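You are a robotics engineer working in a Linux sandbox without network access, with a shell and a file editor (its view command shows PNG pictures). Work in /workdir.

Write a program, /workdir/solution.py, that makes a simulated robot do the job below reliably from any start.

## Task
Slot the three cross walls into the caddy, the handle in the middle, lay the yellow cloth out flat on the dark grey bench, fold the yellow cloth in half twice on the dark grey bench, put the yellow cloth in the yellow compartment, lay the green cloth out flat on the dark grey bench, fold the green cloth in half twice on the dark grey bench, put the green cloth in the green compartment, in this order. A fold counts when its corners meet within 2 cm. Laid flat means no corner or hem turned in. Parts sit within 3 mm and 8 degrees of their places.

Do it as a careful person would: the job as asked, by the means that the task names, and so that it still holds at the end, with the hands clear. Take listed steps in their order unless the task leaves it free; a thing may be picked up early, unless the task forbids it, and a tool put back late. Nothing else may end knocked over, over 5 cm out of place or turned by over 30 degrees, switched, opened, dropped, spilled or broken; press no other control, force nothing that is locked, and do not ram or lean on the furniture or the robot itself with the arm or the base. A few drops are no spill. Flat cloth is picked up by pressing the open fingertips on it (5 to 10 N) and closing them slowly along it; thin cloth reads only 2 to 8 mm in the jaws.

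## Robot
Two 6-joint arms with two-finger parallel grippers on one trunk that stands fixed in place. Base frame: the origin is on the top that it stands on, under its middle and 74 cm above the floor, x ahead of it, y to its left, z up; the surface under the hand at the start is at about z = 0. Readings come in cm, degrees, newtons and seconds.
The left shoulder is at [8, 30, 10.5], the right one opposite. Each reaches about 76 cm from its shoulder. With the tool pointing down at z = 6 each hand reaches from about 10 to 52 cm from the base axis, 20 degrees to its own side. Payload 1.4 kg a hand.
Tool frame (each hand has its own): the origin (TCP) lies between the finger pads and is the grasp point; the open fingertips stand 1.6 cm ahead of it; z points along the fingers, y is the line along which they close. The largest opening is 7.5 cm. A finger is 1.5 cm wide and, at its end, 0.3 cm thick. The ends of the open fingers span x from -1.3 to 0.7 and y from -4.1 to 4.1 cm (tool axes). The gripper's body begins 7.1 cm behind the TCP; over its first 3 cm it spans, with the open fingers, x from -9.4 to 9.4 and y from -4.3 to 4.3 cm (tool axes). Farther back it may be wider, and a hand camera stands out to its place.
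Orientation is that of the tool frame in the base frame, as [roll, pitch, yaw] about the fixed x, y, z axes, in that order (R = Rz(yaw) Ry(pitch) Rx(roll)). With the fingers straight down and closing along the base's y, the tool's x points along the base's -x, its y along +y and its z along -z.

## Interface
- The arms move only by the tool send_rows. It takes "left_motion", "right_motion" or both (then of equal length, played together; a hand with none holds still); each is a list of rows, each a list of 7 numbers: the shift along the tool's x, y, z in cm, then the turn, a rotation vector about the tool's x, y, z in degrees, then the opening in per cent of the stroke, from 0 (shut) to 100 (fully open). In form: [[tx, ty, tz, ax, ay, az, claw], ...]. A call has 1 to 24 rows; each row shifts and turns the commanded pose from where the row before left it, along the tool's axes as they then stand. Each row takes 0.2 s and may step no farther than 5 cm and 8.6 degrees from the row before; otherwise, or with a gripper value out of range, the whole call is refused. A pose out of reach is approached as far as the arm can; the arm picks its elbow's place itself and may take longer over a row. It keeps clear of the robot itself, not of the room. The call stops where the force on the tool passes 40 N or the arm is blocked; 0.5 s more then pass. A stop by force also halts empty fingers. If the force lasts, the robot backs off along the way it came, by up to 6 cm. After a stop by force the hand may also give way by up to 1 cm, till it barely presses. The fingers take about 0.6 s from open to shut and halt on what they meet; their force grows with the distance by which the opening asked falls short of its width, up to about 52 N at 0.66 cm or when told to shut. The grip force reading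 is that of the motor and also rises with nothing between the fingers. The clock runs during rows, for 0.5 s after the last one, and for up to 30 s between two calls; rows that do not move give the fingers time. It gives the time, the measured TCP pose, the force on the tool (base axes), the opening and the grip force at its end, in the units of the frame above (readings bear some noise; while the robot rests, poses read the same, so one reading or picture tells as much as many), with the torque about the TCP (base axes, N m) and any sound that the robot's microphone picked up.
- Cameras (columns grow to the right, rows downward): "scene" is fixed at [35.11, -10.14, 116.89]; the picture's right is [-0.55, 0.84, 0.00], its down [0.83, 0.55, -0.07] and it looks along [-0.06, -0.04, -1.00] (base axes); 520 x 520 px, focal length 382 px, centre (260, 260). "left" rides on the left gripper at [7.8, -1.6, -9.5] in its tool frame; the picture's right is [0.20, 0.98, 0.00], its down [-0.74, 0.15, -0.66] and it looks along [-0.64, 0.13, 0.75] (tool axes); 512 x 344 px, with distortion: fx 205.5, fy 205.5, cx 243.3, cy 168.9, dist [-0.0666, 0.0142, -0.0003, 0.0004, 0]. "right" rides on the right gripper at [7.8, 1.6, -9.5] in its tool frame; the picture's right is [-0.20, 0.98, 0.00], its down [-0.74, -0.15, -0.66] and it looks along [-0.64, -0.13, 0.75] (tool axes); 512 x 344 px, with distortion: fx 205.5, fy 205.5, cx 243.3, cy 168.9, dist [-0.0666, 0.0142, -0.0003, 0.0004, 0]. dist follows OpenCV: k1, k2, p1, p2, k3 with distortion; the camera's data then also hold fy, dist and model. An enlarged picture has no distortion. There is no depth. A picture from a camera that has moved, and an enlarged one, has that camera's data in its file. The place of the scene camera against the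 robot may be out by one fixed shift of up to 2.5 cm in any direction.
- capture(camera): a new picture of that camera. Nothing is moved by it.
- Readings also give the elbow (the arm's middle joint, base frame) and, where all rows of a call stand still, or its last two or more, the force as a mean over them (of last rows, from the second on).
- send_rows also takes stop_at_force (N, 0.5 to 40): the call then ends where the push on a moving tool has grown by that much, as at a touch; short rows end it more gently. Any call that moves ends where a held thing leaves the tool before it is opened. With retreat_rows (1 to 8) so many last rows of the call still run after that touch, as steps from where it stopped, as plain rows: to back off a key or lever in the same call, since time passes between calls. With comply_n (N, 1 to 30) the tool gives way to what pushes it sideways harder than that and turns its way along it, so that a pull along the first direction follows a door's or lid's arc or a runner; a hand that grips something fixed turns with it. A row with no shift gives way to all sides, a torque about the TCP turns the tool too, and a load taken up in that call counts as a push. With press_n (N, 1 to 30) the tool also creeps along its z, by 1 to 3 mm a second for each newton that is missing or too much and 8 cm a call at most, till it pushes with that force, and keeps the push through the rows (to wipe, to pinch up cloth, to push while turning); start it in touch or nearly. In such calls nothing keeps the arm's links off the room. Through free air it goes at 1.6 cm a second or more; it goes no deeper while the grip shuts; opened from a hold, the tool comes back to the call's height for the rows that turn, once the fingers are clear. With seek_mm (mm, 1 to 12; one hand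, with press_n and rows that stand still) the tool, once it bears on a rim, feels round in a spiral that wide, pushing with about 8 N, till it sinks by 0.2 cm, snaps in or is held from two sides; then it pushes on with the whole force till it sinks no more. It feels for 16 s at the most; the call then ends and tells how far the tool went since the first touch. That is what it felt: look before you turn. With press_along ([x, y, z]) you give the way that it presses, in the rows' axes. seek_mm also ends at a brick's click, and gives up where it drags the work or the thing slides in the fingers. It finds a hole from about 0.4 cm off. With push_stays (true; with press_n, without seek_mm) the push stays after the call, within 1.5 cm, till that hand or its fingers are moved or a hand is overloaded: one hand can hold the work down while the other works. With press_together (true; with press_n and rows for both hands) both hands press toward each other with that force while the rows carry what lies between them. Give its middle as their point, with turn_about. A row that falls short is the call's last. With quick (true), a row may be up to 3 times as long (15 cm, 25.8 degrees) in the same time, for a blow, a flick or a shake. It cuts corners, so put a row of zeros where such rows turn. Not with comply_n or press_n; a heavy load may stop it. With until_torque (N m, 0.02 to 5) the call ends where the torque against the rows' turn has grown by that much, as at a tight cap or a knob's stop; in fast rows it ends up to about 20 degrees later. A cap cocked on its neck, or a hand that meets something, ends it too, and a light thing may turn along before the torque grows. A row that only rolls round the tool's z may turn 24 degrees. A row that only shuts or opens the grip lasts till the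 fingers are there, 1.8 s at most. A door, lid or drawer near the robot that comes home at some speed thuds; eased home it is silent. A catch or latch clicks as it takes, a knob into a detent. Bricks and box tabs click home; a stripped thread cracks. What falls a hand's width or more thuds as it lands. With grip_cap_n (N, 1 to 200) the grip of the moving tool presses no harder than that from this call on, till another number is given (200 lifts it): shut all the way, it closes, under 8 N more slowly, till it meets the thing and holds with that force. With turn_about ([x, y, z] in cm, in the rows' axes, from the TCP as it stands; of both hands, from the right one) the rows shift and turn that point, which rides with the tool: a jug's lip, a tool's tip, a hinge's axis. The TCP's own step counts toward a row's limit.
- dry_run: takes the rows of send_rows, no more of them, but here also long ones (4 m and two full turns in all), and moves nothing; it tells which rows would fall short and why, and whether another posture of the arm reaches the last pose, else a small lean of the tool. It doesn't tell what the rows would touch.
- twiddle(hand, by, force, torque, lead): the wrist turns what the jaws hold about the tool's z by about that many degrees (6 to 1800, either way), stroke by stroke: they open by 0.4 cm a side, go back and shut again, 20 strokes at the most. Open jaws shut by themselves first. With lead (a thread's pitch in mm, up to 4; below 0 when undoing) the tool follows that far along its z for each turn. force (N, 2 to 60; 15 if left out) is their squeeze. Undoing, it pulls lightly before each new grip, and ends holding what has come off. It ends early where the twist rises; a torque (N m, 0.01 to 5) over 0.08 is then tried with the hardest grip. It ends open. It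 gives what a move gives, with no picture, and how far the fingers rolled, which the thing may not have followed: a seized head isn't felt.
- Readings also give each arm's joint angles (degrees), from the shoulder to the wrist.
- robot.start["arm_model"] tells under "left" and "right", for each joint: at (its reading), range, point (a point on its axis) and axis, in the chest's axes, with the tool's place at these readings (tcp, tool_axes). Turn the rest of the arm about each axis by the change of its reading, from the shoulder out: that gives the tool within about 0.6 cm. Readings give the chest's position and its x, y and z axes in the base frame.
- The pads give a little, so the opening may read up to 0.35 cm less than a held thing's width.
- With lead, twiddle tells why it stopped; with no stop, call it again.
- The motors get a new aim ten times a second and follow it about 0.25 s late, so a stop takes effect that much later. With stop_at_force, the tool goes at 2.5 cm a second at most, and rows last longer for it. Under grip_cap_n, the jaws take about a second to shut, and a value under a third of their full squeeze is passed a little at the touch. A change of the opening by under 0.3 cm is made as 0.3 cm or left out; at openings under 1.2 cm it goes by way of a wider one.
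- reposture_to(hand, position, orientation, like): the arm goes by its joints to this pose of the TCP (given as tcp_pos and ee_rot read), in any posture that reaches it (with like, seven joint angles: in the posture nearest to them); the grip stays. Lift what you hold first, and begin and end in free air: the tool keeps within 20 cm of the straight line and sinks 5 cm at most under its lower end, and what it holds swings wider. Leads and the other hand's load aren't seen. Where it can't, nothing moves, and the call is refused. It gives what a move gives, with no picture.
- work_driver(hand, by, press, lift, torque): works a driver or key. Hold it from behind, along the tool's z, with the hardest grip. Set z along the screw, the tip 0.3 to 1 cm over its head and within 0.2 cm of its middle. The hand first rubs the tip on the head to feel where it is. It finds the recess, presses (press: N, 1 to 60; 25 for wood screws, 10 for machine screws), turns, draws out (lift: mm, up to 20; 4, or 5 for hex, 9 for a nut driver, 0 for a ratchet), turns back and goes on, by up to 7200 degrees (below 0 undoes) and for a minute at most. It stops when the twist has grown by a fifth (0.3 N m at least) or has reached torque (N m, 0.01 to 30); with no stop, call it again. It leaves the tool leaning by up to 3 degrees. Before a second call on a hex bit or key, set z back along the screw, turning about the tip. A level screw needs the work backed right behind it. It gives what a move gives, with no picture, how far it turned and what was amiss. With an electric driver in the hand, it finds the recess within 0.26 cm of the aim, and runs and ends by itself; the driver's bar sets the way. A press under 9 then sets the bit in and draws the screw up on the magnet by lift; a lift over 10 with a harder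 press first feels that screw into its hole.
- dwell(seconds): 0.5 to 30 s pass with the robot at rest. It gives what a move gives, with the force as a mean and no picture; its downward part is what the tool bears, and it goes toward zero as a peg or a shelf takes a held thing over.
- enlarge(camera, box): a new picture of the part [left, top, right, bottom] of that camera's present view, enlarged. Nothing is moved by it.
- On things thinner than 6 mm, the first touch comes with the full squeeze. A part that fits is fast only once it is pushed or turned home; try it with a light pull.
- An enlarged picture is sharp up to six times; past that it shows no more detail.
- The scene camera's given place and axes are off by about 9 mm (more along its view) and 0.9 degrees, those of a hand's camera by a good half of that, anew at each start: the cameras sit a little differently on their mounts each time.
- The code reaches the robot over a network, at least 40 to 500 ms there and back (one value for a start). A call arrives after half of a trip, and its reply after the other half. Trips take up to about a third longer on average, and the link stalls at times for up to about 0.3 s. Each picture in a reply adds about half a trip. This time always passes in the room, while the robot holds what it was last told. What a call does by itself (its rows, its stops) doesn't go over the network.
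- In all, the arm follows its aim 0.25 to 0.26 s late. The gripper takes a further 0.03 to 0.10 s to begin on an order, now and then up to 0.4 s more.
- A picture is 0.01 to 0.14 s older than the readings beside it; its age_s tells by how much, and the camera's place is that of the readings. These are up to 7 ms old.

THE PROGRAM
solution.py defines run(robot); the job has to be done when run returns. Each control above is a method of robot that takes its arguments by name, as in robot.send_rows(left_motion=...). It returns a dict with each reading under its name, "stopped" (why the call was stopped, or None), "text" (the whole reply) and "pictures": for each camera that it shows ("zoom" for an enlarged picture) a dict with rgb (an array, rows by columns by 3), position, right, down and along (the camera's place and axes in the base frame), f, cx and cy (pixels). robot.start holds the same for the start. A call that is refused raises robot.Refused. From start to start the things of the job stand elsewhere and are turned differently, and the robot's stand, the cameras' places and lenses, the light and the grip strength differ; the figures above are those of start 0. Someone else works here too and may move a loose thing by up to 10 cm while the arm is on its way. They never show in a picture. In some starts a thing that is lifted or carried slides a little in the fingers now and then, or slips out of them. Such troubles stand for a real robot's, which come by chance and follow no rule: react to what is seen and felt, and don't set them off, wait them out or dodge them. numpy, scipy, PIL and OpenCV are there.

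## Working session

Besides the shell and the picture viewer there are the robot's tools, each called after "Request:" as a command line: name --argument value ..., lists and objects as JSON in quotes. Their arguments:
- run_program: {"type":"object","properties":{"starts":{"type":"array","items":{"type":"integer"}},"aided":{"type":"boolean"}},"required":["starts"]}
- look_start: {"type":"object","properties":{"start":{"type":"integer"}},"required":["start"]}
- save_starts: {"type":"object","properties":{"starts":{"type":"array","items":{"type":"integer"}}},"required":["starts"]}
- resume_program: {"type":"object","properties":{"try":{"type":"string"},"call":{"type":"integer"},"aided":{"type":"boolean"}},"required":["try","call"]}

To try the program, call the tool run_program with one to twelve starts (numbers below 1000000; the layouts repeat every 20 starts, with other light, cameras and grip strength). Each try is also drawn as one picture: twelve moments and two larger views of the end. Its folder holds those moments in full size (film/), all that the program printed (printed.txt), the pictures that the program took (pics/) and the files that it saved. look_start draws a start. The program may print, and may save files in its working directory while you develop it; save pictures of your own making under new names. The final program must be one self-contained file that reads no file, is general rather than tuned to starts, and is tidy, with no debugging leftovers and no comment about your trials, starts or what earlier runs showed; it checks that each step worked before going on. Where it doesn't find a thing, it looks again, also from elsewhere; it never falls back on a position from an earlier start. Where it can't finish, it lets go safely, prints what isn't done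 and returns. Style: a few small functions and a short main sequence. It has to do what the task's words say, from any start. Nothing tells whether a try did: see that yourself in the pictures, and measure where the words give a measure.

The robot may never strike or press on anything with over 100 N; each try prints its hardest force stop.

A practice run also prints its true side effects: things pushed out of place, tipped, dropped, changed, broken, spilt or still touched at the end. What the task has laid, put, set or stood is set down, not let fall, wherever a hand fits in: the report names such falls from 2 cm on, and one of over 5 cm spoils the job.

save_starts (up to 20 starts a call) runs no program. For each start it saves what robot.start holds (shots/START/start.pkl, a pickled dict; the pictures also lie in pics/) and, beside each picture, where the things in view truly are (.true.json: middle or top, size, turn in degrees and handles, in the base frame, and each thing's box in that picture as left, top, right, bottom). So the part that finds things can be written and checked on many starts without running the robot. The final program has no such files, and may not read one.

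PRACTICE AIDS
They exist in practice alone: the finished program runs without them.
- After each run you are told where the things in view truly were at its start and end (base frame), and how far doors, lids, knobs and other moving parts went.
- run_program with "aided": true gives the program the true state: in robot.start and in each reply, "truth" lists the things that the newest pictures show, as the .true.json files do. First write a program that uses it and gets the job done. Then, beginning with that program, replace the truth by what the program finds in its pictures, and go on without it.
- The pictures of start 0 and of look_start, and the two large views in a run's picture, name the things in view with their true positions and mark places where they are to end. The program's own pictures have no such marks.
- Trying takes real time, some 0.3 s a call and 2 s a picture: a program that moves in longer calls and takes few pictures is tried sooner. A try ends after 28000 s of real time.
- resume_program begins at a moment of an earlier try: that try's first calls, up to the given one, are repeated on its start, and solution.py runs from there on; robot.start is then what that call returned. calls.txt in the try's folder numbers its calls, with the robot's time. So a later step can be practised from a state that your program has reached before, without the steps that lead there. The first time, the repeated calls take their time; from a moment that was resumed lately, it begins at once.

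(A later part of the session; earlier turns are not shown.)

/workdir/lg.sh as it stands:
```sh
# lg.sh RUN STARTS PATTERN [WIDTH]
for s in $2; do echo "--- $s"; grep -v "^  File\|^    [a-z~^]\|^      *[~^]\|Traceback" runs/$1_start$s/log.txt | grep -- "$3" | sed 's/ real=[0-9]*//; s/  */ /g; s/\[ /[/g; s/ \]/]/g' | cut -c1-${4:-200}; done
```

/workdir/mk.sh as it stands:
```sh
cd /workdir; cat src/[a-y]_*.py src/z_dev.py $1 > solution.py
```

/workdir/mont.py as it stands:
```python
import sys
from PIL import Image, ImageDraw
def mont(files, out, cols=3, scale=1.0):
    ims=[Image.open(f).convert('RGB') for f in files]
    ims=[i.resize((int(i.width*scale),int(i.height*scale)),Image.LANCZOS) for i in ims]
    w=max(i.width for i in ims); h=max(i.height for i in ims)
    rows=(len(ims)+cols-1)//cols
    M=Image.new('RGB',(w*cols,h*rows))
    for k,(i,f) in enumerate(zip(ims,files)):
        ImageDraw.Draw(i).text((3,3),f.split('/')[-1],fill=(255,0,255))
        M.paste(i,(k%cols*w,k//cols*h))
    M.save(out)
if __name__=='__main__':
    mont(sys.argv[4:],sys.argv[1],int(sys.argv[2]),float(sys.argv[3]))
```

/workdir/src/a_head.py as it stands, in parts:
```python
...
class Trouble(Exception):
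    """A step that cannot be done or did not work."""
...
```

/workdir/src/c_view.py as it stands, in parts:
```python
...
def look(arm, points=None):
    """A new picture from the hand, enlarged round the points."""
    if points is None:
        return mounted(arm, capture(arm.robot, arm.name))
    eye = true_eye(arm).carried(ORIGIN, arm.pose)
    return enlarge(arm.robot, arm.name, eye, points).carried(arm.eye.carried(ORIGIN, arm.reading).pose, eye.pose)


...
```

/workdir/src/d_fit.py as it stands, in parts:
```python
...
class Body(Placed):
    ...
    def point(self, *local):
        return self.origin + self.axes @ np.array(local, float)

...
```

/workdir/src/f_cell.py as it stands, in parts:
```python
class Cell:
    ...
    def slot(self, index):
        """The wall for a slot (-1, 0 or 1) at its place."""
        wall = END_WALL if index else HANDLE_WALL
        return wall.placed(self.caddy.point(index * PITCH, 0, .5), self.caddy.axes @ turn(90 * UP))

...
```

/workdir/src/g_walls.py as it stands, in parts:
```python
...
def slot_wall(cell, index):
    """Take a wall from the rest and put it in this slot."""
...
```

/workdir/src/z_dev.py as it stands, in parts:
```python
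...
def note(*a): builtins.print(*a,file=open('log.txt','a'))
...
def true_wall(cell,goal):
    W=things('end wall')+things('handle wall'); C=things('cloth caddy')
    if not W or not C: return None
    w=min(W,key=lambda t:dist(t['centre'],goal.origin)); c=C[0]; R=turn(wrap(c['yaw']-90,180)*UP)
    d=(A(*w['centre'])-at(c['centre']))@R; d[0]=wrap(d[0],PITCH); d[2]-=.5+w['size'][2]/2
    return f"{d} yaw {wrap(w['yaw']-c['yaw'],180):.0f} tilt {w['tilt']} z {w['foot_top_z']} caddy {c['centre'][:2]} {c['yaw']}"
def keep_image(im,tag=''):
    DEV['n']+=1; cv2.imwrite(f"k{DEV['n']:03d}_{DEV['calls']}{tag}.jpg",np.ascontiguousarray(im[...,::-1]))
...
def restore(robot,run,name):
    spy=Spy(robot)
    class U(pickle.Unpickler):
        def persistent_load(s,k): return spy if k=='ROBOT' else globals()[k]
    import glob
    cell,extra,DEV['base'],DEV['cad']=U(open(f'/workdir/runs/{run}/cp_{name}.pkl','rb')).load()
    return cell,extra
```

Request:
run_program --starts '[0,1,2,3,4,5,6,7,8,9,10,11]' --aided true

```text
start 0: the program ran to its end; ended at 181 s after 118 calls; force stops 0; side effects: caddy end0 is still touched; picture: runs/022_start0/film.png
truly, at the start (base frame, cm): end wall middle [27.3, -18.4, 2.3], turned 165.0 degrees; handle wall middle [28.1, -15.3, 3.6], turned 165.0 degrees; end wall middle [28.9, -12.2, 2.3], turned 165.0 degrees; yellow cloth middle [43.2, -65.6, 0.0], its own corners [[59.5, -76.8, -2.7], [54.6, -49.3, 0.1], [26.7, -54.8, 0.1], [32.8, -82.3, 0.3]], 100% lying open; dark grey bench top [18.5, -29.0, 0.0], turned 90.0 degrees; yellow compartment top [40.4, 5.5, 0.5], turned 90.0 degrees; green cloth middle [15.8, -65.2, 0.1], its own corners [[25.3, -83.5, 0.1], [33.9, -56.8, 0.1], [7.1, -47.6, 0.1],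 [-1.6, -74.4, 0.1]], 100% lying open; green compartment top [21.6, 5.5, 0.5], turned 90.0 degrees; wall rest middle [28.1, -15.3, 0.8], turned 75.0 degrees; cloth caddy middle [31.0, 5.5, 2.0], turned 90.0 degrees
truly, at the end (base frame, cm): end wall middle [48.7, 5.5, 9.1], turned -90.0 degrees; handle wall middle [29.9, 5.4, 3.6], turned -91.0 degrees; end wall middle [29.0, -11.9, 2.3], turned 165.0 degrees; yellow cloth middle [43.2, -65.6, 0.0], its own corners [[59.5, -76.8, -2.7], [54.6, -49.3, 0.1], [26.7, -54.8, 0.1], [32.8, -82.3, 0.3]], 100% lying open; dark grey bench top [18.5, -29.0, 0.0], turned 90.0 degrees; yellow compartment top [39.2, 5.3, 0.5], turned 89.0 degrees; green cloth middle [15.8, -65.2, 0.1], its own corners [[25.3, -83.5, 0.1], [33.9, -56.8, 0.1], [7.1, -47.6, 0.1], [-1.6, -74.4, 0.1]], 100% lying open; green compartment top [20.4, 5.5, 0.5], turned 89.0 degrees; cloth caddy middle [29.8, 5.4, 2.0], turned 89.0 degrees; wall rest middle [28.2, -15.0, 0.8], turned 75.0 degrees

start 1: the program ran to its end; ended at 285 s after 169 calls; force stops 0; side effects: none; picture: runs/022_start1/film.png
truly, at the start (base frame, cm): end wall middle [19.2, -18.5, 2.3], turned 155.0 degrees; handle wall middle [20.5, -15.6, 3.6], turned 155.0 degrees; end wall middle [21.9, -12.7, 2.3], turned 155.0 degrees; yellow cloth middle [38.9, -61.6, 0.0], its own corners [[54.2, -75.4, 0.1], [52.8, -47.3, 0.1], [24.5, -48.3, 0.1], [25.8, -76.4, 0.1]], 100% lying open; dark grey bench top [18.5, -29.0, 0.0], turned 90.0 degrees; yellow compartment top [40.4, 5.5, 0.5], turned 90.0 degrees; green cloth middle [13.1, -65.6, 0.1], its own corners [[29.8, -77.7, 0.1], [25.4, -49.9, 0.2], [-2.7, -53.9, 0.1], [1.7, -81.7, 0.1]], 100%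 lying open; green compartment top [21.6, 5.5, 0.5], turned 90.0 degrees; wall rest middle [20.5, -15.6, 0.8], turned 65.0 degrees; cloth caddy middle [31.0, 5.5, 2.0], turned 90.0 degrees
truly, at the end (base frame, cm): end wall middle [12.1, 5.5, 2.3], turned -91.0 degrees; handle wall middle [30.9, 5.3, 3.6], turned -91.0 degrees; end wall middle [49.7, 4.9, 2.3], turned -91.0 degrees; yellow cloth middle [33.3, -25.0, 0.1], its own corners [[41.0, -43.6, 0.1], [51.5, -17.5, 0.1], [24.9, -7.4, 0.1], [17.2, -34.4, 0.3]], 100% lying open; dark grey bench top [18.5, -29.0, 0.0], turned 90.0 degrees; yellow compartment top [40.3, 5.1, 0.5], turned 89.0 degrees; green cloth middle [13.1, -65.6, 0.0], its own corners [[29.8, -77.7, 0.1], [25.4, -49.9, 0.1], [-2.7, -53.9, 0.1], [1.7, -81.7, 0.1]], 100% lying open; green compartment top [21.5, 5.3, 0.5], turned 89.0 degrees; wall rest middle [10.4, -12.8, 0.8], turned 104.0 degrees; cloth caddy middle [30.9, 5.2, 2.0], turned 89.0 degrees; wipes carton middle [-8.0, 24.0, 5.5], turned 86.0 degrees

start 2: the program ran to its end; ended at 336 s after 199 calls; force stops 0; side effects: none; picture: runs/022_start2/film.png
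truly, at the start (base frame, cm): end wall middle [29.9, -26.4, 2.3], turned 157.0 degrees; handle wall middle [31.1, -23.4, 3.6], turned 157.0 degrees; end wall middle [32.3, -20.5, 2.3], turned 157.0 degrees; yellow cloth middle [36.7, -59.3, 0.1], its own corners [[49.9, -75.1, 0.1], [52.5, -47.1, 0.1], [24.3, -44.0, 0.1], [21.7, -72.0, 0.3]], 100% lying open; dark grey bench top [13.5, -29.0, 0.0], turned 90.0 degrees; yellow compartment top [35.4, 5.5, 0.5], turned 90.0 degrees; green cloth middle [6.9, -61.0, 0.0], its own corners [[19.7, -77.2, 0.1], [23.0, -49.2, 0.1], [-5.1, -45.4, 0.1], [-8.4, -73.4, 0.1]], 100% lying open; green compartment top [16.6, 5.5, 0.5], turned 90.0 degrees; wall rest middle [31.1, -23.4, 0.8], turned 67.0 degrees; cloth caddy middle [26.0, 5.5, 2.0], turned 90.0 degrees
truly, at the end (base frame, cm): end wall middle [44.4, 5.4, 2.3], turned -90.0 degrees; handle wall middle [25.7, 5.3, 3.6], turned -90.0 degrees; end wall middle [6.9, 5.4, 2.3], turned -90.0 degrees; yellow cloth middle [33.4, -25.3, 0.1], its own corners [[40.1, -44.4, 0.1], [51.9, -18.8, 0.1], [26.0, -7.2, 0.1], [16.6, -33.7, 0.3]], 100% lying open; dark grey bench top [13.5, -29.0, 0.0], turned 90.0 degrees; yellow compartment top [35.0, 5.3, 0.5], turned 90.0 degrees; green cloth middle [6.9, -61.0, 0.0], its own corners [[19.7, -77.2, 0.1], [23.0, -49.2, 0.1], [-5.1, -45.4, 0.1], [-8.4, -73.4, 0.1]], 100% lying open; green compartment top [16.2, 5.3, 0.5], turned 90.0 degrees; wall rest middle [11.1, -12.4, 0.8], turned 104.0 degrees; cloth caddy middle [25.6, 5.3, 2.0], turned 90.0 degrees

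start 3: the program ran to its end; ended at 287 s after 160 calls; force stops 0; side effects: none; picture: runs/022_start3/film.png
truly, at the start (base frame, cm): end wall middle [26.5, -19.2, 2.3], turned 162.0 degrees; handle wall middle [27.4, -16.2, 3.6], turned 162.0 degrees; end wall middle [28.4, -13.1, 2.3], turned 162.0 degrees; yellow cloth middle [43.9, -64.1, 0.0], its own corners [[55.8, -81.0, 0.1], [58.3, -53.3, -3.7], [32.8, -47.8, 0.1], [27.9, -75.6, 0.1]], 100% lying open; yellow compartment top [40.4, 5.5, 0.5], turned 90.0 degrees; green cloth middle [14.5, -67.4, 0.0], its own corners [[28.9, -82.1, 0.1], [29.3, -54.0, 0.1], [0.9, -53.2, 0.1], [0.6, -81.3, 0.1]], 100% lying open; green compartment top [21.6, 5.5, 0.5], turned 90.0 degrees; wall rest middle [27.4, -16.2, 0.8], turned 72.0 degrees; cloth caddy middle [31.0, 5.5, 2.0], turned 90.0 degrees
truly, at the end (base frame, cm): end wall middle [49.6, 5.2, 2.3], turned -90.0 degrees; handle wall middle [30.7, 5.5, 3.6], turned -90.0 degrees; end wall middle [11.9, 5.6, 2.3], turned -90.0 degrees; yellow cloth middle [35.1, -26.3, 0.2], its own corners [[34.1, -46.2, 0.1], [54.3, -26.4, 0.1], [33.7, -6.9, 0.1], [18.2, -30.1, 0.3]], 97% lying open; dark grey bench top [18.5, -29.0, 0.0], turned 90.0 degrees; yellow compartment top [40.1, 5.3, 0.5], turned 90.0 degrees; green cloth middle [14.5, -67.4, 0.0], its own corners [[28.9, -82.1, 0.1], [29.3, -54.0, 0.1], [0.9, -53.2, 0.1], [0.6, -81.3, 0.1]], 100% lying open; green compartment top [21.3, 5.4, 0.5], turned 90.0 degrees; wall rest middle [12.1, -13.0, 0.8], turned 105.0 degrees; cloth caddy middle [30.7, 5.4, 2.0], turned 90.0 degrees; wipes carton middle [-8.0, 24.0, 5.5], turned 86.0 degrees

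start 4: the program ran to its end; ended at 267 s after 161 calls; force stops 0; side effects: none; picture: runs/022_start4/film.png
truly, at the start (base frame, cm): end wall middle [25.0, -26.5, 2.3], turned -143.0 degrees; handle wall middle [23.1, -24.0, 3.6], turned -143.0 degrees; end wall middle [21.2, -21.4, 2.3], turned -143.0 degrees; yellow cloth middle [36.0, -59.9, 0.1], its own corners [[51.4, -73.6, 0.1], [49.8, -45.5, 0.1], [21.4, -46.7, 0.1], [23.1, -74.8, 0.3]], 100% lying open; yellow compartment top [35.4, 5.5, 0.5], turned 90.0 degrees; green cloth middle [8.8, -65.7, 0.1], its own corners [[23.9, -79.7, 0.1], [22.9, -51.7, 0.2], [-5.5, -52.2, 0.1], [-4.4, -80.3, 0.1]], 100% lying open; green compartment top [16.6, 5.5, 0.5], turned 90.0 degrees; wall rest middle [23.1, -24.0, 0.8], turned 127.0 degrees; cloth caddy middle [26.0, 5.5, 2.0], turned 90.0 degrees
truly, at the end (base frame, cm): end wall middle [44.7, 5.0, 2.3], turned -91.0 degrees; handle wall middle [25.9, 5.4, 3.6], turned -91.0 degrees; end wall middle [7.1, 5.5, 2.3], turned -91.0 degrees; yellow cloth middle [33.2, -24.8, 0.1], its own corners [[41.8, -43.0, 0.1], [51.0, -16.4, 0.1], [24.0, -7.6, 0.1], [17.4, -34.9, 0.3]], 100% lying open; dark grey bench top [13.5, -29.0, 0.0], turned 90.0 degrees; yellow compartment top [35.3, 5.2, 0.5], turned 89.0 degrees; green cloth middle [8.8, -65.7, 0.0], its own corners [[23.9, -79.7, 0.1], [22.8, -51.6, 0.1], [-5.5, -52.2, 0.1], [-4.4, -80.3, 0.1]], 100% lying open; green compartment top [16.5, 5.4, 0.5], turned 89.0 degrees; wall rest middle [10.4, -12.6, 0.8], turned 104.0 degrees; cloth caddy middle [25.9, 5.3, 2.0], turned 89.0 degrees; wipes carton middle [-13.0, 24.0, 5.5], turned 86.0 degrees

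start 5: the program ran to its end; ended at 268 s after 164 calls; force stops 0; side effects: none; picture: runs/022_start5/film.png
truly, at the start (base frame, cm): end wall middle [32.7, -21.4, 2.3], turned -143.0 degrees; handle wall middle [30.7, -18.9, 3.6], turned -143.0 degrees; end wall middle [28.8, -16.3, 2.3], turned -143.0 degrees; yellow cloth middle [34.2, -58.8, 0.0], its own corners [[49.8, -72.3, 0.1], [47.8, -44.3, 0.1], [19.5, -45.8, 0.1], [21.5, -73.8, 0.1]], 100% lying open; dark grey bench top [13.5, -29.0, 0.0], turned 90.0 degrees; yellow compartment top [35.4, 5.5, 0.5], turned 90.0 degrees; green cloth middle [7.6, -63.2, 0.1], its own corners [[24.2, -75.3, 0.1], [19.9, -47.5, 0.2], [-8.2, -51.5, 0.1], [-3.8, -79.3, 0.1]], 100% lying open; green compartment top [16.6, 5.5, 0.5], turned 90.0 degrees; wall rest middle [30.7, -18.9, 0.8], turned 127.0 degrees; cloth caddy middle [26.0, 5.5, 2.0], turned 90.0 degrees
truly, at the end (base frame, cm): end wall middle [44.8, 5.4, 2.3], turned -90.0 degrees; handle wall middle [26.0, 5.6, 3.6], turned -90.0 degrees; end wall middle [7.2, 5.6, 2.3], turned -90.0 degrees; yellow cloth middle [32.7, -23.5, 0.1], its own corners [[45.5, -39.4, 0.1], [48.7, -12.3, 0.1], [20.8, -8.0, 0.1], [17.8, -35.9, 0.3]], 100% lying open; dark grey bench top [13.5, -29.0, 0.0], turned 90.0 degrees; yellow compartment top [35.4, 5.5, 0.5], turned 90.0 degrees; green cloth middle [7.6, -63.2, 0.0], its own corners [[24.2, -75.3, 0.1], [19.9, -47.5, 0.1], [-8.2, -51.5, 0.1], [-3.8, -79.3, 0.1]], 100% lying open; green compartment top [16.6, 5.5, 0.5], turned 90.0 degrees; wall rest middle [10.4, -12.5, 0.8], turned 105.0 degrees; cloth caddy middle [26.0, 5.5, 2.0], turned 90.0 degrees; wipes carton middle [-13.0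, 24.0, 5.5], turned 86.0 degrees

start 6: the program ran to its end; ended at 183 s after 119 calls; force stops 0; side effects: caddy end0 is still touched; picture: runs/022_start6/film.png
truly, at the start (base frame, cm): end wall middle [26.0, -22.8, 2.3], turned 165.0 degrees; handle wall middle [26.8, -19.7, 3.6], turned 165.0 degrees; end wall middle [27.6, -16.6, 2.3], turned 165.0 degrees; yellow cloth middle [35.5, -66.4, 0.0], its own corners [[47.2, -83.4, 0.1], [52.4, -55.7, 0.1], [24.5, -50.1, 0.1], [19.4, -77.7, 0.1]], 100% lying open; dark grey bench top [13.5, -29.0, 0.0], turned 90.0 degrees; yellow compartment top [35.4, 5.5, 0.5], turned 90.0 degrees; green cloth middle [9.3, -65.5, 0.1], its own corners [[21.0, -82.5, 0.1], [26.2, -54.8, 0.1], [-1.6, -49.2, 0.1], [-6.8, -76.8, 0.1]], 100% lying open; green compartment top [16.6, 5.5, 0.5], turned 90.0 degrees; wall rest middle [26.8, -19.7, 0.8], turned 75.0 degrees; cloth caddy middle [26.0, 5.5, 2.0], turned 90.0 degrees
truly, at the end (base frame, cm): end wall middle [44.4, 4.3, 9.0], turned -91.0 degrees; handle wall middle [25.4, 5.0, 3.6], turned -91.0 degrees; end wall middle [27.6, -16.7, 2.3], turned 164.0 degrees; yellow cloth middle [35.5, -66.4, 0.0], its own corners [[47.2, -83.4, 0.1], [52.4, -55.7, 0.1], [24.5, -50.1, 0.1], [19.4, -77.7, 0.1]], 100% lying open; yellow compartment top [34.8, 4.7, 0.5], turned 89.0 degrees; green cloth middle [9.3, -65.5, 0.1], its own corners [[21.0, -82.5, 0.1], [26.2, -54.8, 0.1], [-1.6, -49.2, 0.1], [-6.8, -76.8, 0.1]], 100% lying open; green compartment top [16.0, 5.1, 0.5], turned 89.0 degrees; cloth caddy middle [25.4, 4.9, 2.0], turned 89.0 degrees; wall rest middle [26.7, -19.8, 0.8], turned 74.0 degrees; wipes carton middle [-13.0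, 24.0, 5.5], turned 86.0 degrees

start 7: the program ran to its end; ended at 309 s after 169 calls; force stops 0; side effects: none; picture: runs/022_start7/film.png
truly, at the start (base frame, cm): end wall middle [27.3, -17.7, 2.3], turned -145.0 degrees; handle wall middle [25.5, -15.1, 3.6], turned -145.0 degrees; end wall middle [23.7, -12.5, 2.3], turned -145.0 degrees; yellow cloth middle [35.9, -66.9, 0.1], its own corners [[48.9, -82.9, 0.1], [51.8, -54.9, 0.1], [23.7, -51.5, 0.1], [20.8, -79.5, 0.3]], 100% lying open; dark grey bench top [13.5, -29.0, 0.0], turned 90.0 degrees; yellow compartment top [35.4, 5.5, 0.5], turned 90.0 degrees; green cloth middle [10.4, -60.7, 0.1], its own corners [[24.0, -76.2, 0.1], [25.9, -48.1, 0.1], [-2.4, -45.8, 0.1], [-4.2, -73.8, 0.1]], 100% lying open; green compartment top [16.6, 5.5, 0.5], turned 90.0 degrees; wall rest middle [25.5, -15.1, 0.8], turned 125.0 degrees; cloth caddy middle [26.0, 5.5, 2.0], turned 90.0 degrees
truly, at the end (base frame, cm): end wall middle [6.9, 5.5, 2.3], turned -90.0 degrees; handle wall middle [25.8, 5.5, 3.6], turned -90.0 degrees; end wall middle [44.6, 5.4, 2.3], turned -90.0 degrees; yellow cloth middle [32.9, -26.0, 0.1], its own corners [[36.2, -45.6, 0.1], [51.9, -22.1, 0.1], [27.7, -7.3, 0.1], [16.5, -33.0, 0.3]], 97% lying open; dark grey bench top [13.5, -29.0, 0.0], turned 90.0 degrees; yellow compartment top [35.2, 5.4, 0.5], turned 90.0 degrees; green cloth middle [10.4, -60.7, 0.0], its own corners [[24.1, -76.2, 0.1], [25.9, -48.1, 0.1], [-2.4, -45.8, 0.1], [-4.2, -73.9, 0.1]], 100% lying open; green compartment top [16.4, 5.4, 0.5], turned 90.0 degrees; wall rest middle [10.4, -12.7, 0.8], turned 104.0 degrees; cloth caddy middle [25.8, 5.4, 2.0], turned 90.0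 degrees

start 8: the program ran to its end; ended at 313 s after 179 calls; force stops 0; side effects: none; picture: runs/022_start8/film.png
truly, at the start (base frame, cm): end wall middle [22.8, -17.9, 2.3], turned -157.0 degrees; handle wall middle [21.5, -15.0, 3.6], turned -157.0 degrees; end wall middle [20.3, -12.0, 2.3], turned -157.0 degrees; yellow cloth middle [38.1, -58.9, 0.0], its own corners [[50.6, -75.3, 0.1], [53.5, -47.5, -2.2], [26.4, -43.1, 0.1], [22.6, -71.0, 0.1]], 100% lying open; dark grey bench top [13.5, -29.0, 0.0], turned 90.0 degrees; yellow compartment top [35.4, 5.5, 0.5], turned 90.0 degrees; green cloth middle [11.3, -68.4, 0.1], its own corners [[24.4, -84.3, 0.1], [27.2, -56.3, 0.1], [-1.0, -53.1, 0.1], [-3.7, -81.1, 0.1]], 100% lying open; green compartment top [16.6, 5.5, 0.5], turned 90.0 degrees; wall rest middle [21.5, -15.0, 0.8], turned 113.0 degrees; cloth caddy middle [26.0, 5.5, 2.0], turned 90.0 degrees
truly, at the end (base frame, cm): end wall middle [7.2, 5.5, 2.3], turned -90.0 degrees; handle wall middle [26.0, 5.6, 3.6], turned -90.0 degrees; end wall middle [44.8, 5.6, 2.3], turned -90.0 degrees; yellow cloth middle [33.9, -25.5, 0.2], its own corners [[40.0, -44.5, 0.1], [52.2, -19.4, 0.1], [26.5, -7.5, 0.1], [18.3, -34.3, 0.3]], 98% lying open; dark grey bench top [13.5, -29.0, 0.0], turned 90.0 degrees; yellow compartment top [35.4, 5.5, 0.5], turned 90.0 degrees; green cloth middle [11.3, -68.4, 0.0], its own corners [[24.4, -84.3, 0.1], [27.2, -56.3, 0.1], [-1.0, -53.1, 0.1], [-3.7, -81.1, 0.1]], 100% lying open; green compartment top [16.6, 5.5, 0.5], turned 90.0 degrees; wall rest middle [12.2, -12.3, 0.8], turned 104.0 degrees; cloth caddy middle [26.0, 5.5, 2.0], turned 90.0 degrees

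start 9: the program ran to its end; ended at 307 s after 173 calls; force stops 0; side effects: none; picture: runs/022_start9/film.png
truly, at the start (base frame, cm): end wall middle [23.6, -17.8, 2.3], turned -176.0 degrees; handle wall middle [23.4, -14.6, 3.6], turned -176.0 degrees; end wall middle [23.2, -11.4, 2.3], turned -176.0 degrees; yellow cloth middle [38.0, -60.6, 0.0], its own corners [[48.3, -78.5, 0.1], [53.4, -51.4, -3.7], [28.5, -43.4, 0.1], [21.0, -70.5, 0.1]], 100% lying open; dark grey bench top [13.5, -29.0, 0.0], turned 90.0 degrees; yellow compartment top [35.4, 5.5, 0.5], turned 90.0 degrees; green cloth middle [13.1, -61.0, 0.1], its own corners [[27.7, -75.6, 0.1], [27.8, -47.5, 0.2], [-0.6, -46.9, 0.1], [-0.7, -75.0, 0.1]], 100% lying open; green compartment top [16.6, 5.5, 0.5], turned 90.0 degrees; wall rest middle [23.4, -14.6, 0.8], turned 94.0 degrees; cloth caddy middle [26.0, 5.5, 2.0], turned 90.0 degrees
truly, at the end (base frame, cm): end wall middle [44.8, 5.1, 2.3], turned -90.0 degrees; handle wall middle [26.0, 5.4, 3.6], turned -90.0 degrees; end wall middle [7.2, 5.5, 2.3], turned -90.0 degrees; yellow cloth middle [33.3, -25.2, 0.2], its own corners [[40.3, -44.0, 0.1], [51.4, -18.3, 0.1], [25.2, -7.4, 0.1], [17.6, -34.5, 0.3]], 99% lying open; dark grey bench top [13.5, -29.0, 0.0], turned 90.0 degrees; yellow compartment top [35.4, 5.2, 0.5], turned 90.0 degrees; green cloth middle [13.1, -61.0, 0.0], its own corners [[27.7, -75.6, 0.1], [27.7, -47.4, 0.1], [-0.6, -46.9, 0.1], [-0.7, -75.0, 0.1]], 100% lying open; green compartment top [16.6, 5.4, 0.5], turned 90.0 degrees; wall rest middle [11.2, -12.3, 0.8], turned 104.0 degrees; cloth caddy middle [26.0, 5.3, 2.0], turned 90.0 degrees

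start 10: the program ran to its end; ended at 310 s after 185 calls; force stops 0; side effects: none; picture: runs/022_start10/film.png
truly, at the start (base frame, cm): end wall middle [29.4, -23.1, 2.3], turned 174.0 degrees; handle wall middle [29.7, -19.9, 3.6], turned 174.0 degrees; end wall middle [30.1, -16.8, 2.3], turned 174.0 degrees; yellow cloth middle [39.0, -66.0, 0.0], its own corners [[52.2, -81.9, 0.1], [53.2, -54.0, -3.0], [26.7, -50.7, 0.1], [24.0, -78.7, 0.3]], 100% lying open; dark grey bench top [13.5, -29.0, 0.0], turned 90.0 degrees; yellow compartment top [35.4, 5.5, 0.5], turned 90.0 degrees; green cloth middle [12.1, -60.5, 0.1], its own corners [[24.0, -77.3, 0.2], [28.8, -49.6, 0.1], [1.0, -44.3, 0.1], [-3.8, -72.0, 0.1]], 100% lying open; green compartment top [16.6, 5.5, 0.5], turned 90.0 degrees; wall rest middle [29.7, -19.9, 0.8], turned 84.0 degrees; cloth caddy middle [26.0, 5.5, 2.0], turned 90.0 degrees
truly, at the end (base frame, cm): end wall middle [44.9, 4.9, 2.3], turned -91.0 degrees; handle wall middle [26.1, 5.1, 3.6], turned -91.0 degrees; end wall middle [7.3, 5.5, 2.3], turned -90.0 degrees; yellow cloth middle [33.3, -26.2, 0.2], its own corners [[33.0, -45.5, 0.1], [52.2, -24.8, 0.1], [29.9, -7.3, 0.1], [17.9, -32.4, 0.3]], 92% lying open; dark grey bench top [13.5, -29.0, 0.0], turned 90.0 degrees; yellow compartment top [35.5, 5.1, 0.5], turned 89.0 degrees; green cloth middle [12.1, -60.5, 0.0], its own corners [[24.1, -77.3, 0.1], [28.7, -49.5, 0.1], [1.0, -44.3, 0.1], [-3.8, -72.0, 0.1]], 100% lying open; green compartment top [16.7, 5.3, 0.5], turned 89.0 degrees; wall rest middle [10.5, -12.5, 0.8], turned 104.0 degrees; cloth caddy middle [26.1, 5.2, 2.0], turned 89.0 degrees; wipes carton middle [-13.0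, 24.0, 5.5], turned 86.0 degrees

start 11: the program ran to its end; ended at 278 s after 179 calls; force stops 0; side effects: none; picture: runs/022_start11/film.png
truly, at the start (base frame, cm): end wall middle [31.4, -20.7, 2.3], turned 176.0 degrees; handle wall middle [31.6, -17.5, 3.6], turned 176.0 degrees; end wall middle [31.8, -14.3, 2.3], turned 176.0 degrees; yellow cloth middle [44.3, -66.8, 0.0], its own corners [[59.3, -79.3, -3.2], [57.0, -51.4, 0.1], [28.8, -54.8, 0.1], [32.7, -82.7, 0.1]], 100% lying open; dark grey bench top [18.5, -29.0, 0.0], turned 90.0 degrees; yellow compartment top [40.4, 5.5, 0.5], turned 90.0 degrees; green cloth middle [16.2, -71.2, 0.1], its own corners [[34.1, -81.5, 0.3], [26.8, -54.3, 0.1], [-0.8, -61.3, 0.1], [6.6, -88.4, 0.1]], 100% lying open; green compartment top [21.6, 5.5, 0.5], turned 90.0 degrees; wall rest middle [31.6, -17.5, 0.8], turned 86.0 degrees; cloth caddy middle [31.0, 5.5, 2.0], turned 90.0 degrees
truly, at the end (base frame, cm): end wall middle [49.7, 5.1, 2.3], turned -91.0 degrees; handle wall middle [30.9, 5.4, 3.6], turned -90.0 degrees; end wall middle [12.0, 5.6, 2.3], turned -90.0 degrees; yellow cloth middle [32.8, -24.7, 0.1], its own corners [[40.9, -43.3, 0.1], [51.0, -17.1, 0.1], [24.4, -7.1, 0.1], [16.2, -33.9, 0.3]], 100% lying open; dark grey bench top [18.5, -29.0, 0.0], turned 90.0 degrees; yellow compartment top [40.2, 5.2, 0.5], turned 89.0 degrees; green cloth middle [16.2, -71.2, 0.0], its own corners [[34.1, -81.5, 0.1], [26.8, -54.3, 0.1], [-0.8, -61.3, 0.1], [6.6, -88.4, 0.1]], 100% lying open; green compartment top [21.4, 5.4, 0.5], turned 89.0 degrees; wall rest middle [10.5, -12.5, 0.8], turned 104.0 degrees; cloth caddy middle [30.8, 5.3, 2.0], turned 89.0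 degrees; wipes carton middle [-8.0, 24.0, 5.5], turned 86.0 degrees
```

```bash
cd /workdir; bash lg.sh 022 "0" "== slot 1\|half\|home\|Trouble" 150 | tail -n 12; bash lg.sh 022 "6" "== slot 1\|half\|home\|Trouble\|align" 150 | tail -n 22;  for s in 0 1 2 3 4 5 6 7 8 9 10 11; do echo -n "$s: "; grep -c "half down" runs/022_start$s/log.txt | tr '\n' ' '; tail -n 2 runs/022_start$s/log.txt | head -1; done; bash lg.sh 022 "1 3" "see\|slid" 250
```

```text
--- 0
 half down r t=65.8 c=40 tip=[30.78 5.87 5.78] d=[-0.07 -0.13 0.12] dR=[-0.2 0. 0.1] F=[2.9 3.5 1.] w=0.42
 half off [0.26 0.01 1.5] [-0.26 -0.01 1.41] true [0. -0.3 1.4] yaw 0 tilt 1 z [1.8, 8.2] caddy [31.0, 5.5] 90.0
 home off [0.25 0. 0.13] [0.25 -0. 0.03] true [0. 0.1 0.] yaw 0 tilt 1 z [0.5, 6.8] caddy [31.0, 5.5] 90.0
== slot 1 place -3.2 grasp [-4. 0. 1.8] lean 40
 half down r t=110.5 c=66 tip=[49.76 1.87 4.86] d=[0. 0.18 1.3] dR=[0.5 -0.6 0.1] F=[5.1 2. 5.3] w=0.41
 half down r t=126.9 c=79 tip=[49.5 1.98 4.83] d=[0.05 0.13 1.28] dR=[0.2 -0.6 -0.1] F=[5.1 2.1 4.2] w=0.41
 half down r t=145.9 c=93 tip=[49.52 2.08 4.77] d=[0.46 0.15 1.15] dR=[0.6 -1.4 0.] F=[6.3 1. 5.4] w=0.41
 half down r t=164.3 c=107 tip=[49.39 2.21 5.06] d=[0.45 0.45 1.49] dR=[1.4 -1.4 0.2] F=[6.1 0.9 5.9] w=0.41
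 half down r t=179.2 c=117 tip=[49.07 2.27 5.12] d=[0.47 0.57 1.43] dR=[1.7 -1.8 0.3] F=[4.9 1.8 5.1] w=0.4
<run_path>.Trouble: a wall does not go down in its slot
 align off [2.12 0.24 3.19] true [-0. -1.8 6.25] yaw 0 tilt 8 z [5.3, 11.6] caddy [26.0, 5.5] 90.0
 align off [0.11 0.13 0.82] true [0.1 0.1 5.25] yaw 0 tilt 1 z [5.7, 9.3] caddy [26.0, 5.5] 90.0
 align off [0.23 0.07 0.17] true [0.1 -0.2 4.65] yaw 0 tilt 0 z [5.1, 8.7] caddy [26.0, 5.5] 90.0
 half down r t=107.7 c=59 tip=[44.26 2.98 5.11] d=[0.09 0.1 1.09] dR=[0.5 -0.5 -0.1] F=[5.3 3.4 5.1] w=0.41
 align off [0.1 0.36 1.79] true [0. -0.1 6.35] yaw 0 tilt 1 z [6.8, 10.4] caddy [25.9, 5.5] 90.0
 align off [0.17 0.16 0.52] true [0.1 0.1 4.95] yaw 0 tilt 1 z [5.4, 9.1] caddy [25.9, 5.5] 90.0
 half down r t=119.7 c=68 tip=[44.04 2.78 5.07] d=[0.14 -0.03 1.21] dR=[0.5 -1. -0.] F=[5.2 2.6 5.1] w=0.41
 align off [0.18 0.36 1.57] true [0. -0.2 6.05] yaw 0 tilt 1 z [6.4, 10.2] caddy [25.8, 5.3] 90.0
 align off [0.28 0.12 0.21] true [-0.2 0.2 4.45] yaw 0 tilt 1 z [4.8, 8.5] caddy [25.8, 5.3] 90.0
 align off [0.03 0.22 0.04] true [0.2 0. 4.55] yaw 0 tilt 0 z [4.9, 8.6] caddy [25.8, 5.3] 90.0
 align off [0.06 0.06 0.07] true [-0.1 -0.2 4.55] yaw 0 tilt 0 z [5.0, 8.5] caddy [25.8, 5.3] 90.0
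 half down r t=141.5 c=86 tip=[44.33 2.46 5.11] d=[0.45 0. 1.1] dR=[0.6 -1.3 -0.1] F=[5.7 2.3 5.7] w=0.41
 align off [0.34 0.58 1.7] true [0.21 -0.17 6.25] yaw 1 tilt 0 z [6.7, 10.3] caddy [25.7, 5.2] 89.0
 align off [0.32 0.31 0.47] true [-0.4 0.32 4.95] yaw 1 tilt 0 z [5.4, 9.1] caddy [25.7, 5.2] 89.0
 align off [0.12 0.02 0.03] true [0. -0.07 4.45] yaw 0 tilt 0 z [5.0, 8.5] caddy [25.7, 5.2] 89.0
 half down r t=159.4 c=100 tip=[44.07 2.4 5.04] d=[0.35 0.08 1.23] dR=[0.8 -1.4 -0.1] F=[4.6 2. 6.5] w=0.41
 align off [0.26 0.5 1.69] true [0.21 -0.17 6.15] yaw 0 tilt 1 z [6.5, 10.3] caddy [25.4, 5.1] 89.0
 align off [0.07 0.21 0.29] true [-0.2 -0.08 4.25] yaw 0 tilt 1 z [4.8, 8.3] caddy [25.4, 5.1] 89.0
 align off [0.12 0.24 0.37] true [0.2 0.13 4.85] yaw 1 tilt 1 z [5.3, 8.9] caddy [25.4, 5.1] 89.0
 align off [0.08 0.09 0.18] true [-0.1 -0.07 4.45] yaw 1 tilt 0 z [4.9, 8.4] caddy [25.4, 5.1] 89.0
 half down r t=181.3 c=118 tip=[43.94 2.07 5.07] d=[0.41 -0.04 1.12] dR=[0.7 -1.5 -0.1] F=[4.3 1.8 5.9] w=0.41
<run_path>.Trouble: a wall does not go down in its slot
0: 6 <run_path>.Trouble: a wall does not go down in its slot
1: 3 <run_path>.Trouble: the yellow cloth could not be laid flat
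2: 5 <run_path>.Trouble: the yellow cloth could not be laid flat
3: 3 <run_path>.Trouble: the yellow cloth could not be laid flat
4: 3 <run_path>.Trouble: the yellow cloth could not be laid flat
5: 3 <run_path>.Trouble: the yellow cloth could not be laid flat
6: 6 <run_path>.Trouble: a wall does not go down in its slot
7: 4 <run_path>.Trouble: the yellow cloth could not be laid flat
8: 4 <run_path>.Trouble: the yellow cloth could not be laid flat
9: 3 <run_path>.Trouble: the yellow cloth could not be laid flat
10: 4 <run_path>.Trouble: the yellow cloth could not be laid flat
11: 3 <run_path>.Trouble: the yellow cloth could not be laid flat
--- 1
 see yellow at [39.97 -60.68] 3.1 size [28.46 28.76] area 733 TRUE open 1.0 top 0.2 d [28.1 28.1 28.3 28.4 39.7 40.2] corners [56.6 -74. 0.1] [54.4 -46. 0.1] [26.2 -47.7 0.1] [28.2 -75.8 0.1] err [1.6 1. 2.1 1.8]
 slide [39.97 -60.68 0.] -> [33. -28.68 0.] by -3 yaw -80 lean 5
 slid r t=202.0 c=112 tip=[35.35 -29.23 0.83] d=[2.35 -0.55 1.62] dR=[-0.6 -5.6 -0.1] F=[2.8 -2. 9.4] w=7.46
 see yellow at [33.72 -30.73] -20.6 size [29.26 28.72] area 774 TRUE open 1.0 top 0.3 d [27.9 28.1 28.3 28.4 39.5 40.2] corners [43.5 -49.1 0.1] [52.6 -22.7 0.1] [26.1 -12.8 0.1] [16.8 -39.4 0.3] err [1.1 0.4 0.8 1.4]
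 slide [33.72 -30.73 0.] -> [32. -22.68 0.] by 21 yaw -90 lean 0
 slid r t=222.0 c=126 tip=[33.63 -22.71 0.72] d=[1.63 -0.03 1.76] dR=[0.8 -4.1 -0.4] F=[2.7 -2.1 11.4] w=7.46
 see yellow at [33.6 -24.76] -20.8 size [28.4 28.91] area 743 TRUE open 1.0 top 1.8 d [25.7 28. 28.2 28.3 38.2 39.7] corners [42.4 -42.8 0.1] [52.1 -16.5 0.1] [25.4 -6.9 0.1] [18.2 -34.1 0.3] err [1.1 0.4 0.7 1.1]
 slide [33.6 -24.76 0.] -> [32. -22.68 0.] by 21 yaw -60 lean 0
 slid r t=242.5 c=140 tip=[32.41 -23.05 0.48] d=[0.41 -0.37 1.49] dR=[-0.4 -0.9 -0.5] F=[-1.7 -2.2 9.4] w=7.49
 see yellow at [33.51 -24.66] -21.3 size [28.51 28.85] area 746 TRUE open 1.0 top 1.9 d [25.8 28.1 28.3 28.4 38.3 39.8] corners [42.5 -42.8 0.1] [52.2 -16.2 0.1] [25.4 -6.8 0.1] [18.3 -34. 0.3] err [1. 0.3 0.8 1.2]
 slide [33.51 -24.66 0.] -> [32. -22.68 0.] by 21 yaw -60 lean 0
 slid r t=263.2 c=154 tip=[32.27 -23.16 0.44] d=[0.27 -0.48 1.46] dR=[-0.3 -0.4 -0.7] F=[-1.2 -3.3 11.9] w=7.49
 see yellow at [33.49 -24.61] -21.4 size [28.52 28.84] area 743 TRUE open 1.0 top 1.9 d [25.6 28.1 28.2 28.5 38.2 39.7] corners [42.5 -42.7 0.1] [52.3 -16.2 0.1] [25.4 -6.8 0.1] [18.5 -34. 0.3] err [1. 0.3 0.8 1.1]
 slide [33.49 -24.61 0.] -> [32. -22.68 0.] by 21 yaw -60 lean 0
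 slid r t=283.9 c=168 tip=[32.3 -23.13 0.44] d=[0.3 -0.46 1.46] dR=[-0.2 -0.3 -0.8] F=[-2.5 -2.5 10.9] w=7.49
--- 3
 see yellow at [42.42 -63.81] -10.7 size [29.38 28.8] area 757 TRUE open 1.0 top 0.3 d [26.4 28.1 28.2 28.4 37.9 40.4] corners [54.6 -80.8 0.1] [57. -53.1 -3.7] [31.5 -47.7 0.1] [26.7 -75.5 0.1] err [1.7 0.3 0.4 0.8]
 slide [42.42 -63.81 0.] -> [33. -29.1 0.] by 11 yaw -80 lean 10
 slid r t=197.2 c=103 tip=[34.26 -29.78 0.37] d=[1.26 -0.68 0.98] dR=[-1.9 -3.2 0.4] F=[2.7 -2. 7.2] w=7.5
 see yellow at [33.5 -33.39] -44.4 size [29.21 28.66] area 773 TRUE open 1.0 top 0.3 d [27.9 28.1 28.4 28.4 39.5 40.2] corners [34.2 -54. 0.1] [53.5 -33.9 0.1] [33.6 -13.8 0.1] [14. -34. 0.3] err [0.4 0.3 0.2 0.4]
 slide [33.5 -33.39 0.] -> [32. -23.1 0.] by 44 yaw -100 lean 0
 slid r t=218.7 c=117 tip=[33.15 -23.45 0.53] d=[1.15 -0.35 1.59] dR=[0.1 -2.8 -0.4] F=[-2. -2.7 9.7] w=7.5
 see yellow at [33.14 -27.14] -43.8 size [28.38 28.87] area 740 TRUE open 1.0 top 1.8 d [25.7 28.1 28.1 28.4 38.3 39.6] corners [33.5 -47.1 0.1] [53.1 -27. 0.1] [32.6 -7.5 0.1] [14.9 -29.3 0.3] err [0.4 0.3 0.3 0.3]
 slide [33.14 -27.14 0.] -> [32. -23.1 0.] by 44 yaw -90 lean 0
 slid r t=241.0 c=131 tip=[32.17 -23.3 0.4] d=[0.17 -0.2 1.43] dR=[0.2 -0.9 -0.4] F=[-2.6 -2.7 11.] w=7.5
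 see yellow at [33.12 -26.6] -44.3 size [28.36 28.69] area 724 TRUE open 1.0 top 1.8 d [24.3 28.1 28.2 28.4 37.6 39.4] corners [33.2 -46.5 0.1] [53.2 -26.6 0.1] [32.6 -7.1 0.1] [15.7 -29.5 0.3] err [0.5 0.3 0.3 0.3]
 slide [33.12 -26.6 0.] -> [32. -23.1 0.] by 44 yaw -90 lean 0
 slid r t=263.3 c=145 tip=[31.87 -23.2 0.38] d=[-0.13 -0.1 1.41] dR=[0.3 -0.1 -0.6] F=[-2.9 -1.4 9.9] w=7.5
 see yellow at [32.68 -26.1] 44.6 size [28.27 28.34] area 688 TRUE open 0.94 top 2.6 d [21.3 27.8 28.2 28.4 35.7 38.8] corners [32.5 -45.8 0.1] [52.8 -26.2 0.1] [32. -7. 0.1] [17.4 -30.7 0.3] err [0.3 0.5 0.3 0.5]
 slide [32.68 -26.1 0.] -> [32. -23.1 0.] by 45 yaw -100 lean 0
 slid r t=285.9 c=159 tip=[31.7 -22.79 0.39] d=[-0.3 0.31 1.42] dR=[1.6 0.3 -0.5] F=[-3.3 -0.8 9.4] w=7.5
```

```bash
cd /workdir; grep "^##" runs/022_start{0,6}/log.txt; grep "== slot 1" runs/022_start*/log.txt | cut -c10-; cat > e12.py <<'E'
def run(robot):
    cell,_=restore(robot,'022_start6','wall1')
    global log
    log0=log
    def log(a,w=''):
        log0(a,w)
        if w=='half down':
            s=cell.slot(1)
            for e in (-9.45,9.45): keep_image(look(cell.left,s.point(e,0,3.5)+2.5*np.r_[np.eye(3),-np.eye(3)]).rgb,'z')
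            keep_image(look(cell.right).rgb,'z'); note(true_wall(cell,s)); raise Trouble('stop')
    try: slot_wall(cell,1)
    except Exception: note(traceback.format_exc())
E
bash mk.sh e12.py
```

```text
runs/022_start0/log.txt:## wall0 call 14 t=25.1
runs/022_start0/log.txt:## wall1 call 44 t=72.8
runs/022_start6/log.txt:## wall0 call 15 t=27.3
runs/022_start6/log.txt:## wall1 call 37 t=68.4
start0/log.txt:== slot 1 place -3.2 grasp [-4.   0.   1.8] lean 40
start1/log.txt:== slot 1 place 3.2 grasp [-4.   0.   1.8] lean 40
start10/log.txt:== slot 1 place -3.2 grasp [-4.   0.   1.8] lean 20
start11/log.txt:== slot 1 place -3.2 grasp [-4.   0.   1.8] lean 40
start2/log.txt:== slot 1 place -3.2 grasp [-2.   0.   1.8] lean 25
start3/log.txt:== slot 1 place -3.2 grasp [-4.   0.   1.8] lean 35
start4/log.txt:== slot 1 place -3.2 grasp [0.  0.  1.8] lean 35
start5/log.txt:== slot 1 place -3.2 grasp [-2.   0.   1.8] lean 25
start6/log.txt:== slot 1 place -3.2 grasp [-4.   0.   1.8] lean 20
start7/log.txt:== slot 1 place 3.2 grasp [-2.   0.   1.8] lean 25
start8/log.txt:== slot 1 place 3.2 grasp [-4.   0.   1.8] lean 25
start9/log.txt:== slot 1 place -3.2 grasp [-4.   0.   1.8] lean 25
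```

Request:
resume_program --try "022_start6" --call 37 --aided true

```text
start 6: the program ran to its end; ended at 108 s after 25 calls; force stops 0; side effects: caddy end0 is still touched; picture: runs/023_start6/film.png
truly, at the start (base frame, cm): end wall middle [26.0, -22.8, 2.3], turned 165.0 degrees; handle wall middle [26.8, -19.7, 3.6], turned 165.0 degrees; end wall middle [27.6, -16.6, 2.3], turned 165.0 degrees; yellow cloth middle [35.5, -66.4, 0.0], its own corners [[47.2, -83.4, 0.1], [52.4, -55.7, 0.1], [24.5, -50.1, 0.1], [19.4, -77.7, 0.1]], 100% lying open; dark grey bench top [13.5, -29.0, 0.0], turned 90.0 degrees; yellow compartment top [35.4, 5.5, 0.5], turned 90.0 degrees; green cloth middle [9.3, -65.5, 0.1], its own corners [[21.0, -82.5, 0.1], [26.2, -54.8, 0.1], [-1.6, -49.2, 0.1], [-6.8, -76.8, 0.1]], 100% lying open; green compartment top [16.6, 5.5, 0.5], turned 90.0 degrees; wall rest middle [26.8, -19.7, 0.8], turned 75.0 degrees; cloth caddy middle [26.0, 5.5, 2.0], turned 90.0 degrees
truly, at the end (base frame, cm): end wall middle [44.9, 5.3, 4.0], turned -90.0 degrees; handle wall middle [26.1, 5.4, 3.6], turned -90.0 degrees; end wall middle [27.6, -16.7, 2.3], turned 164.0 degrees; yellow cloth middle [35.5, -66.4, 0.0], its own corners [[47.2, -83.4, 0.1], [52.4, -55.7, 0.1], [24.5, -50.1, 0.1], [19.4, -77.7, 0.1]], 100% lying open; yellow compartment top [35.5, 5.3, 0.5], turned 90.0 degrees; green cloth middle [9.3, -65.5, 0.1], its own corners [[21.0, -82.5, 0.1], [26.2, -54.8, 0.1], [-1.6, -49.2, 0.1], [-6.8, -76.8, 0.1]], 100% lying open; green compartment top [16.7, 5.4, 0.5], turned 90.0 degrees; cloth caddy middle [26.1, 5.4, 2.0], turned 90.0 degrees; wall rest middle [26.7, -19.8, 0.8], turned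 74.0 degrees; wipes carton middle [-13.0, 24.0, 5.5], turned 86.0 degrees
```

```bash
cd /workdir; bash lg.sh 023 6 "." 150 | tail -n 14; python3 mont.py v/m.png 2 1.4 runs/023_start6/k*z.jpg
```

```text
 locate share 0.61 moved [0.58 -0.46 0.03] [-0.18 0.12 -0.81]
 before grip r t=78.6 c=5 tip=[22.4 -21.89 2.38] d=[0.26 0.01 0.03] dR=[0.2 -0.5 -0.1] F=[2.3 0.9 1.3] w=2.6
 gripped r t=79.8 c=6 tip=[22.45 -21.9 2.38] d=[0.3 -0. 0.03] dR=[0.3 -0.6 -0.2] F=[2. 1.6 0.9] w=0.41
 locate share 0.67 moved [0.14 0.29 0.16] [0.57 -0.18 0.32]
 shares 0.49 0.45 moved [-0.89 -0. 0.04] [0. 3.34 0.]
 align off [1.95 0.46 3.31] true [-0.1 -1.8 6.85] yaw 0 tilt 5 z [6.5, 11.7] caddy [26.0, 5.5] 90.0
 locate share 0.65 moved [0.01 0.07 0.01] [0.31 -0.01 -0.01]
 shares 0.44 0.41 moved [-0.15 -0. -0.48] [-0. 0.11 0.01]
 align off [0.02 0.21 0.44] true [0.2 0. 4.15] yaw 0 tilt 0 z [4.6, 8.1] caddy [26.0, 5.5] 90.0
 locate share 0.67 moved [0.1 0.14 0.12] [0.41 -0.12 -0.13]
 align off [0.15 0.04 0.22] true [0.1 -0.2 4.75] yaw 0 tilt 0 z [5.2, 8.8] caddy [26.0, 5.5] 90.0
 half down r t=107.6 c=22 tip=[44.17 2.75 4.49] d=[-0.1 -0.09 0.4] dR=[-0.2 0.1 0.] F=[4.6 2.8 1.6] w=0.41
[-0. -0.1 1.75] yaw 0 tilt 0 z [2.2, 5.8] caddy [26.1, 5.4] 90.0
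<run_path>.Trouble: stop
```

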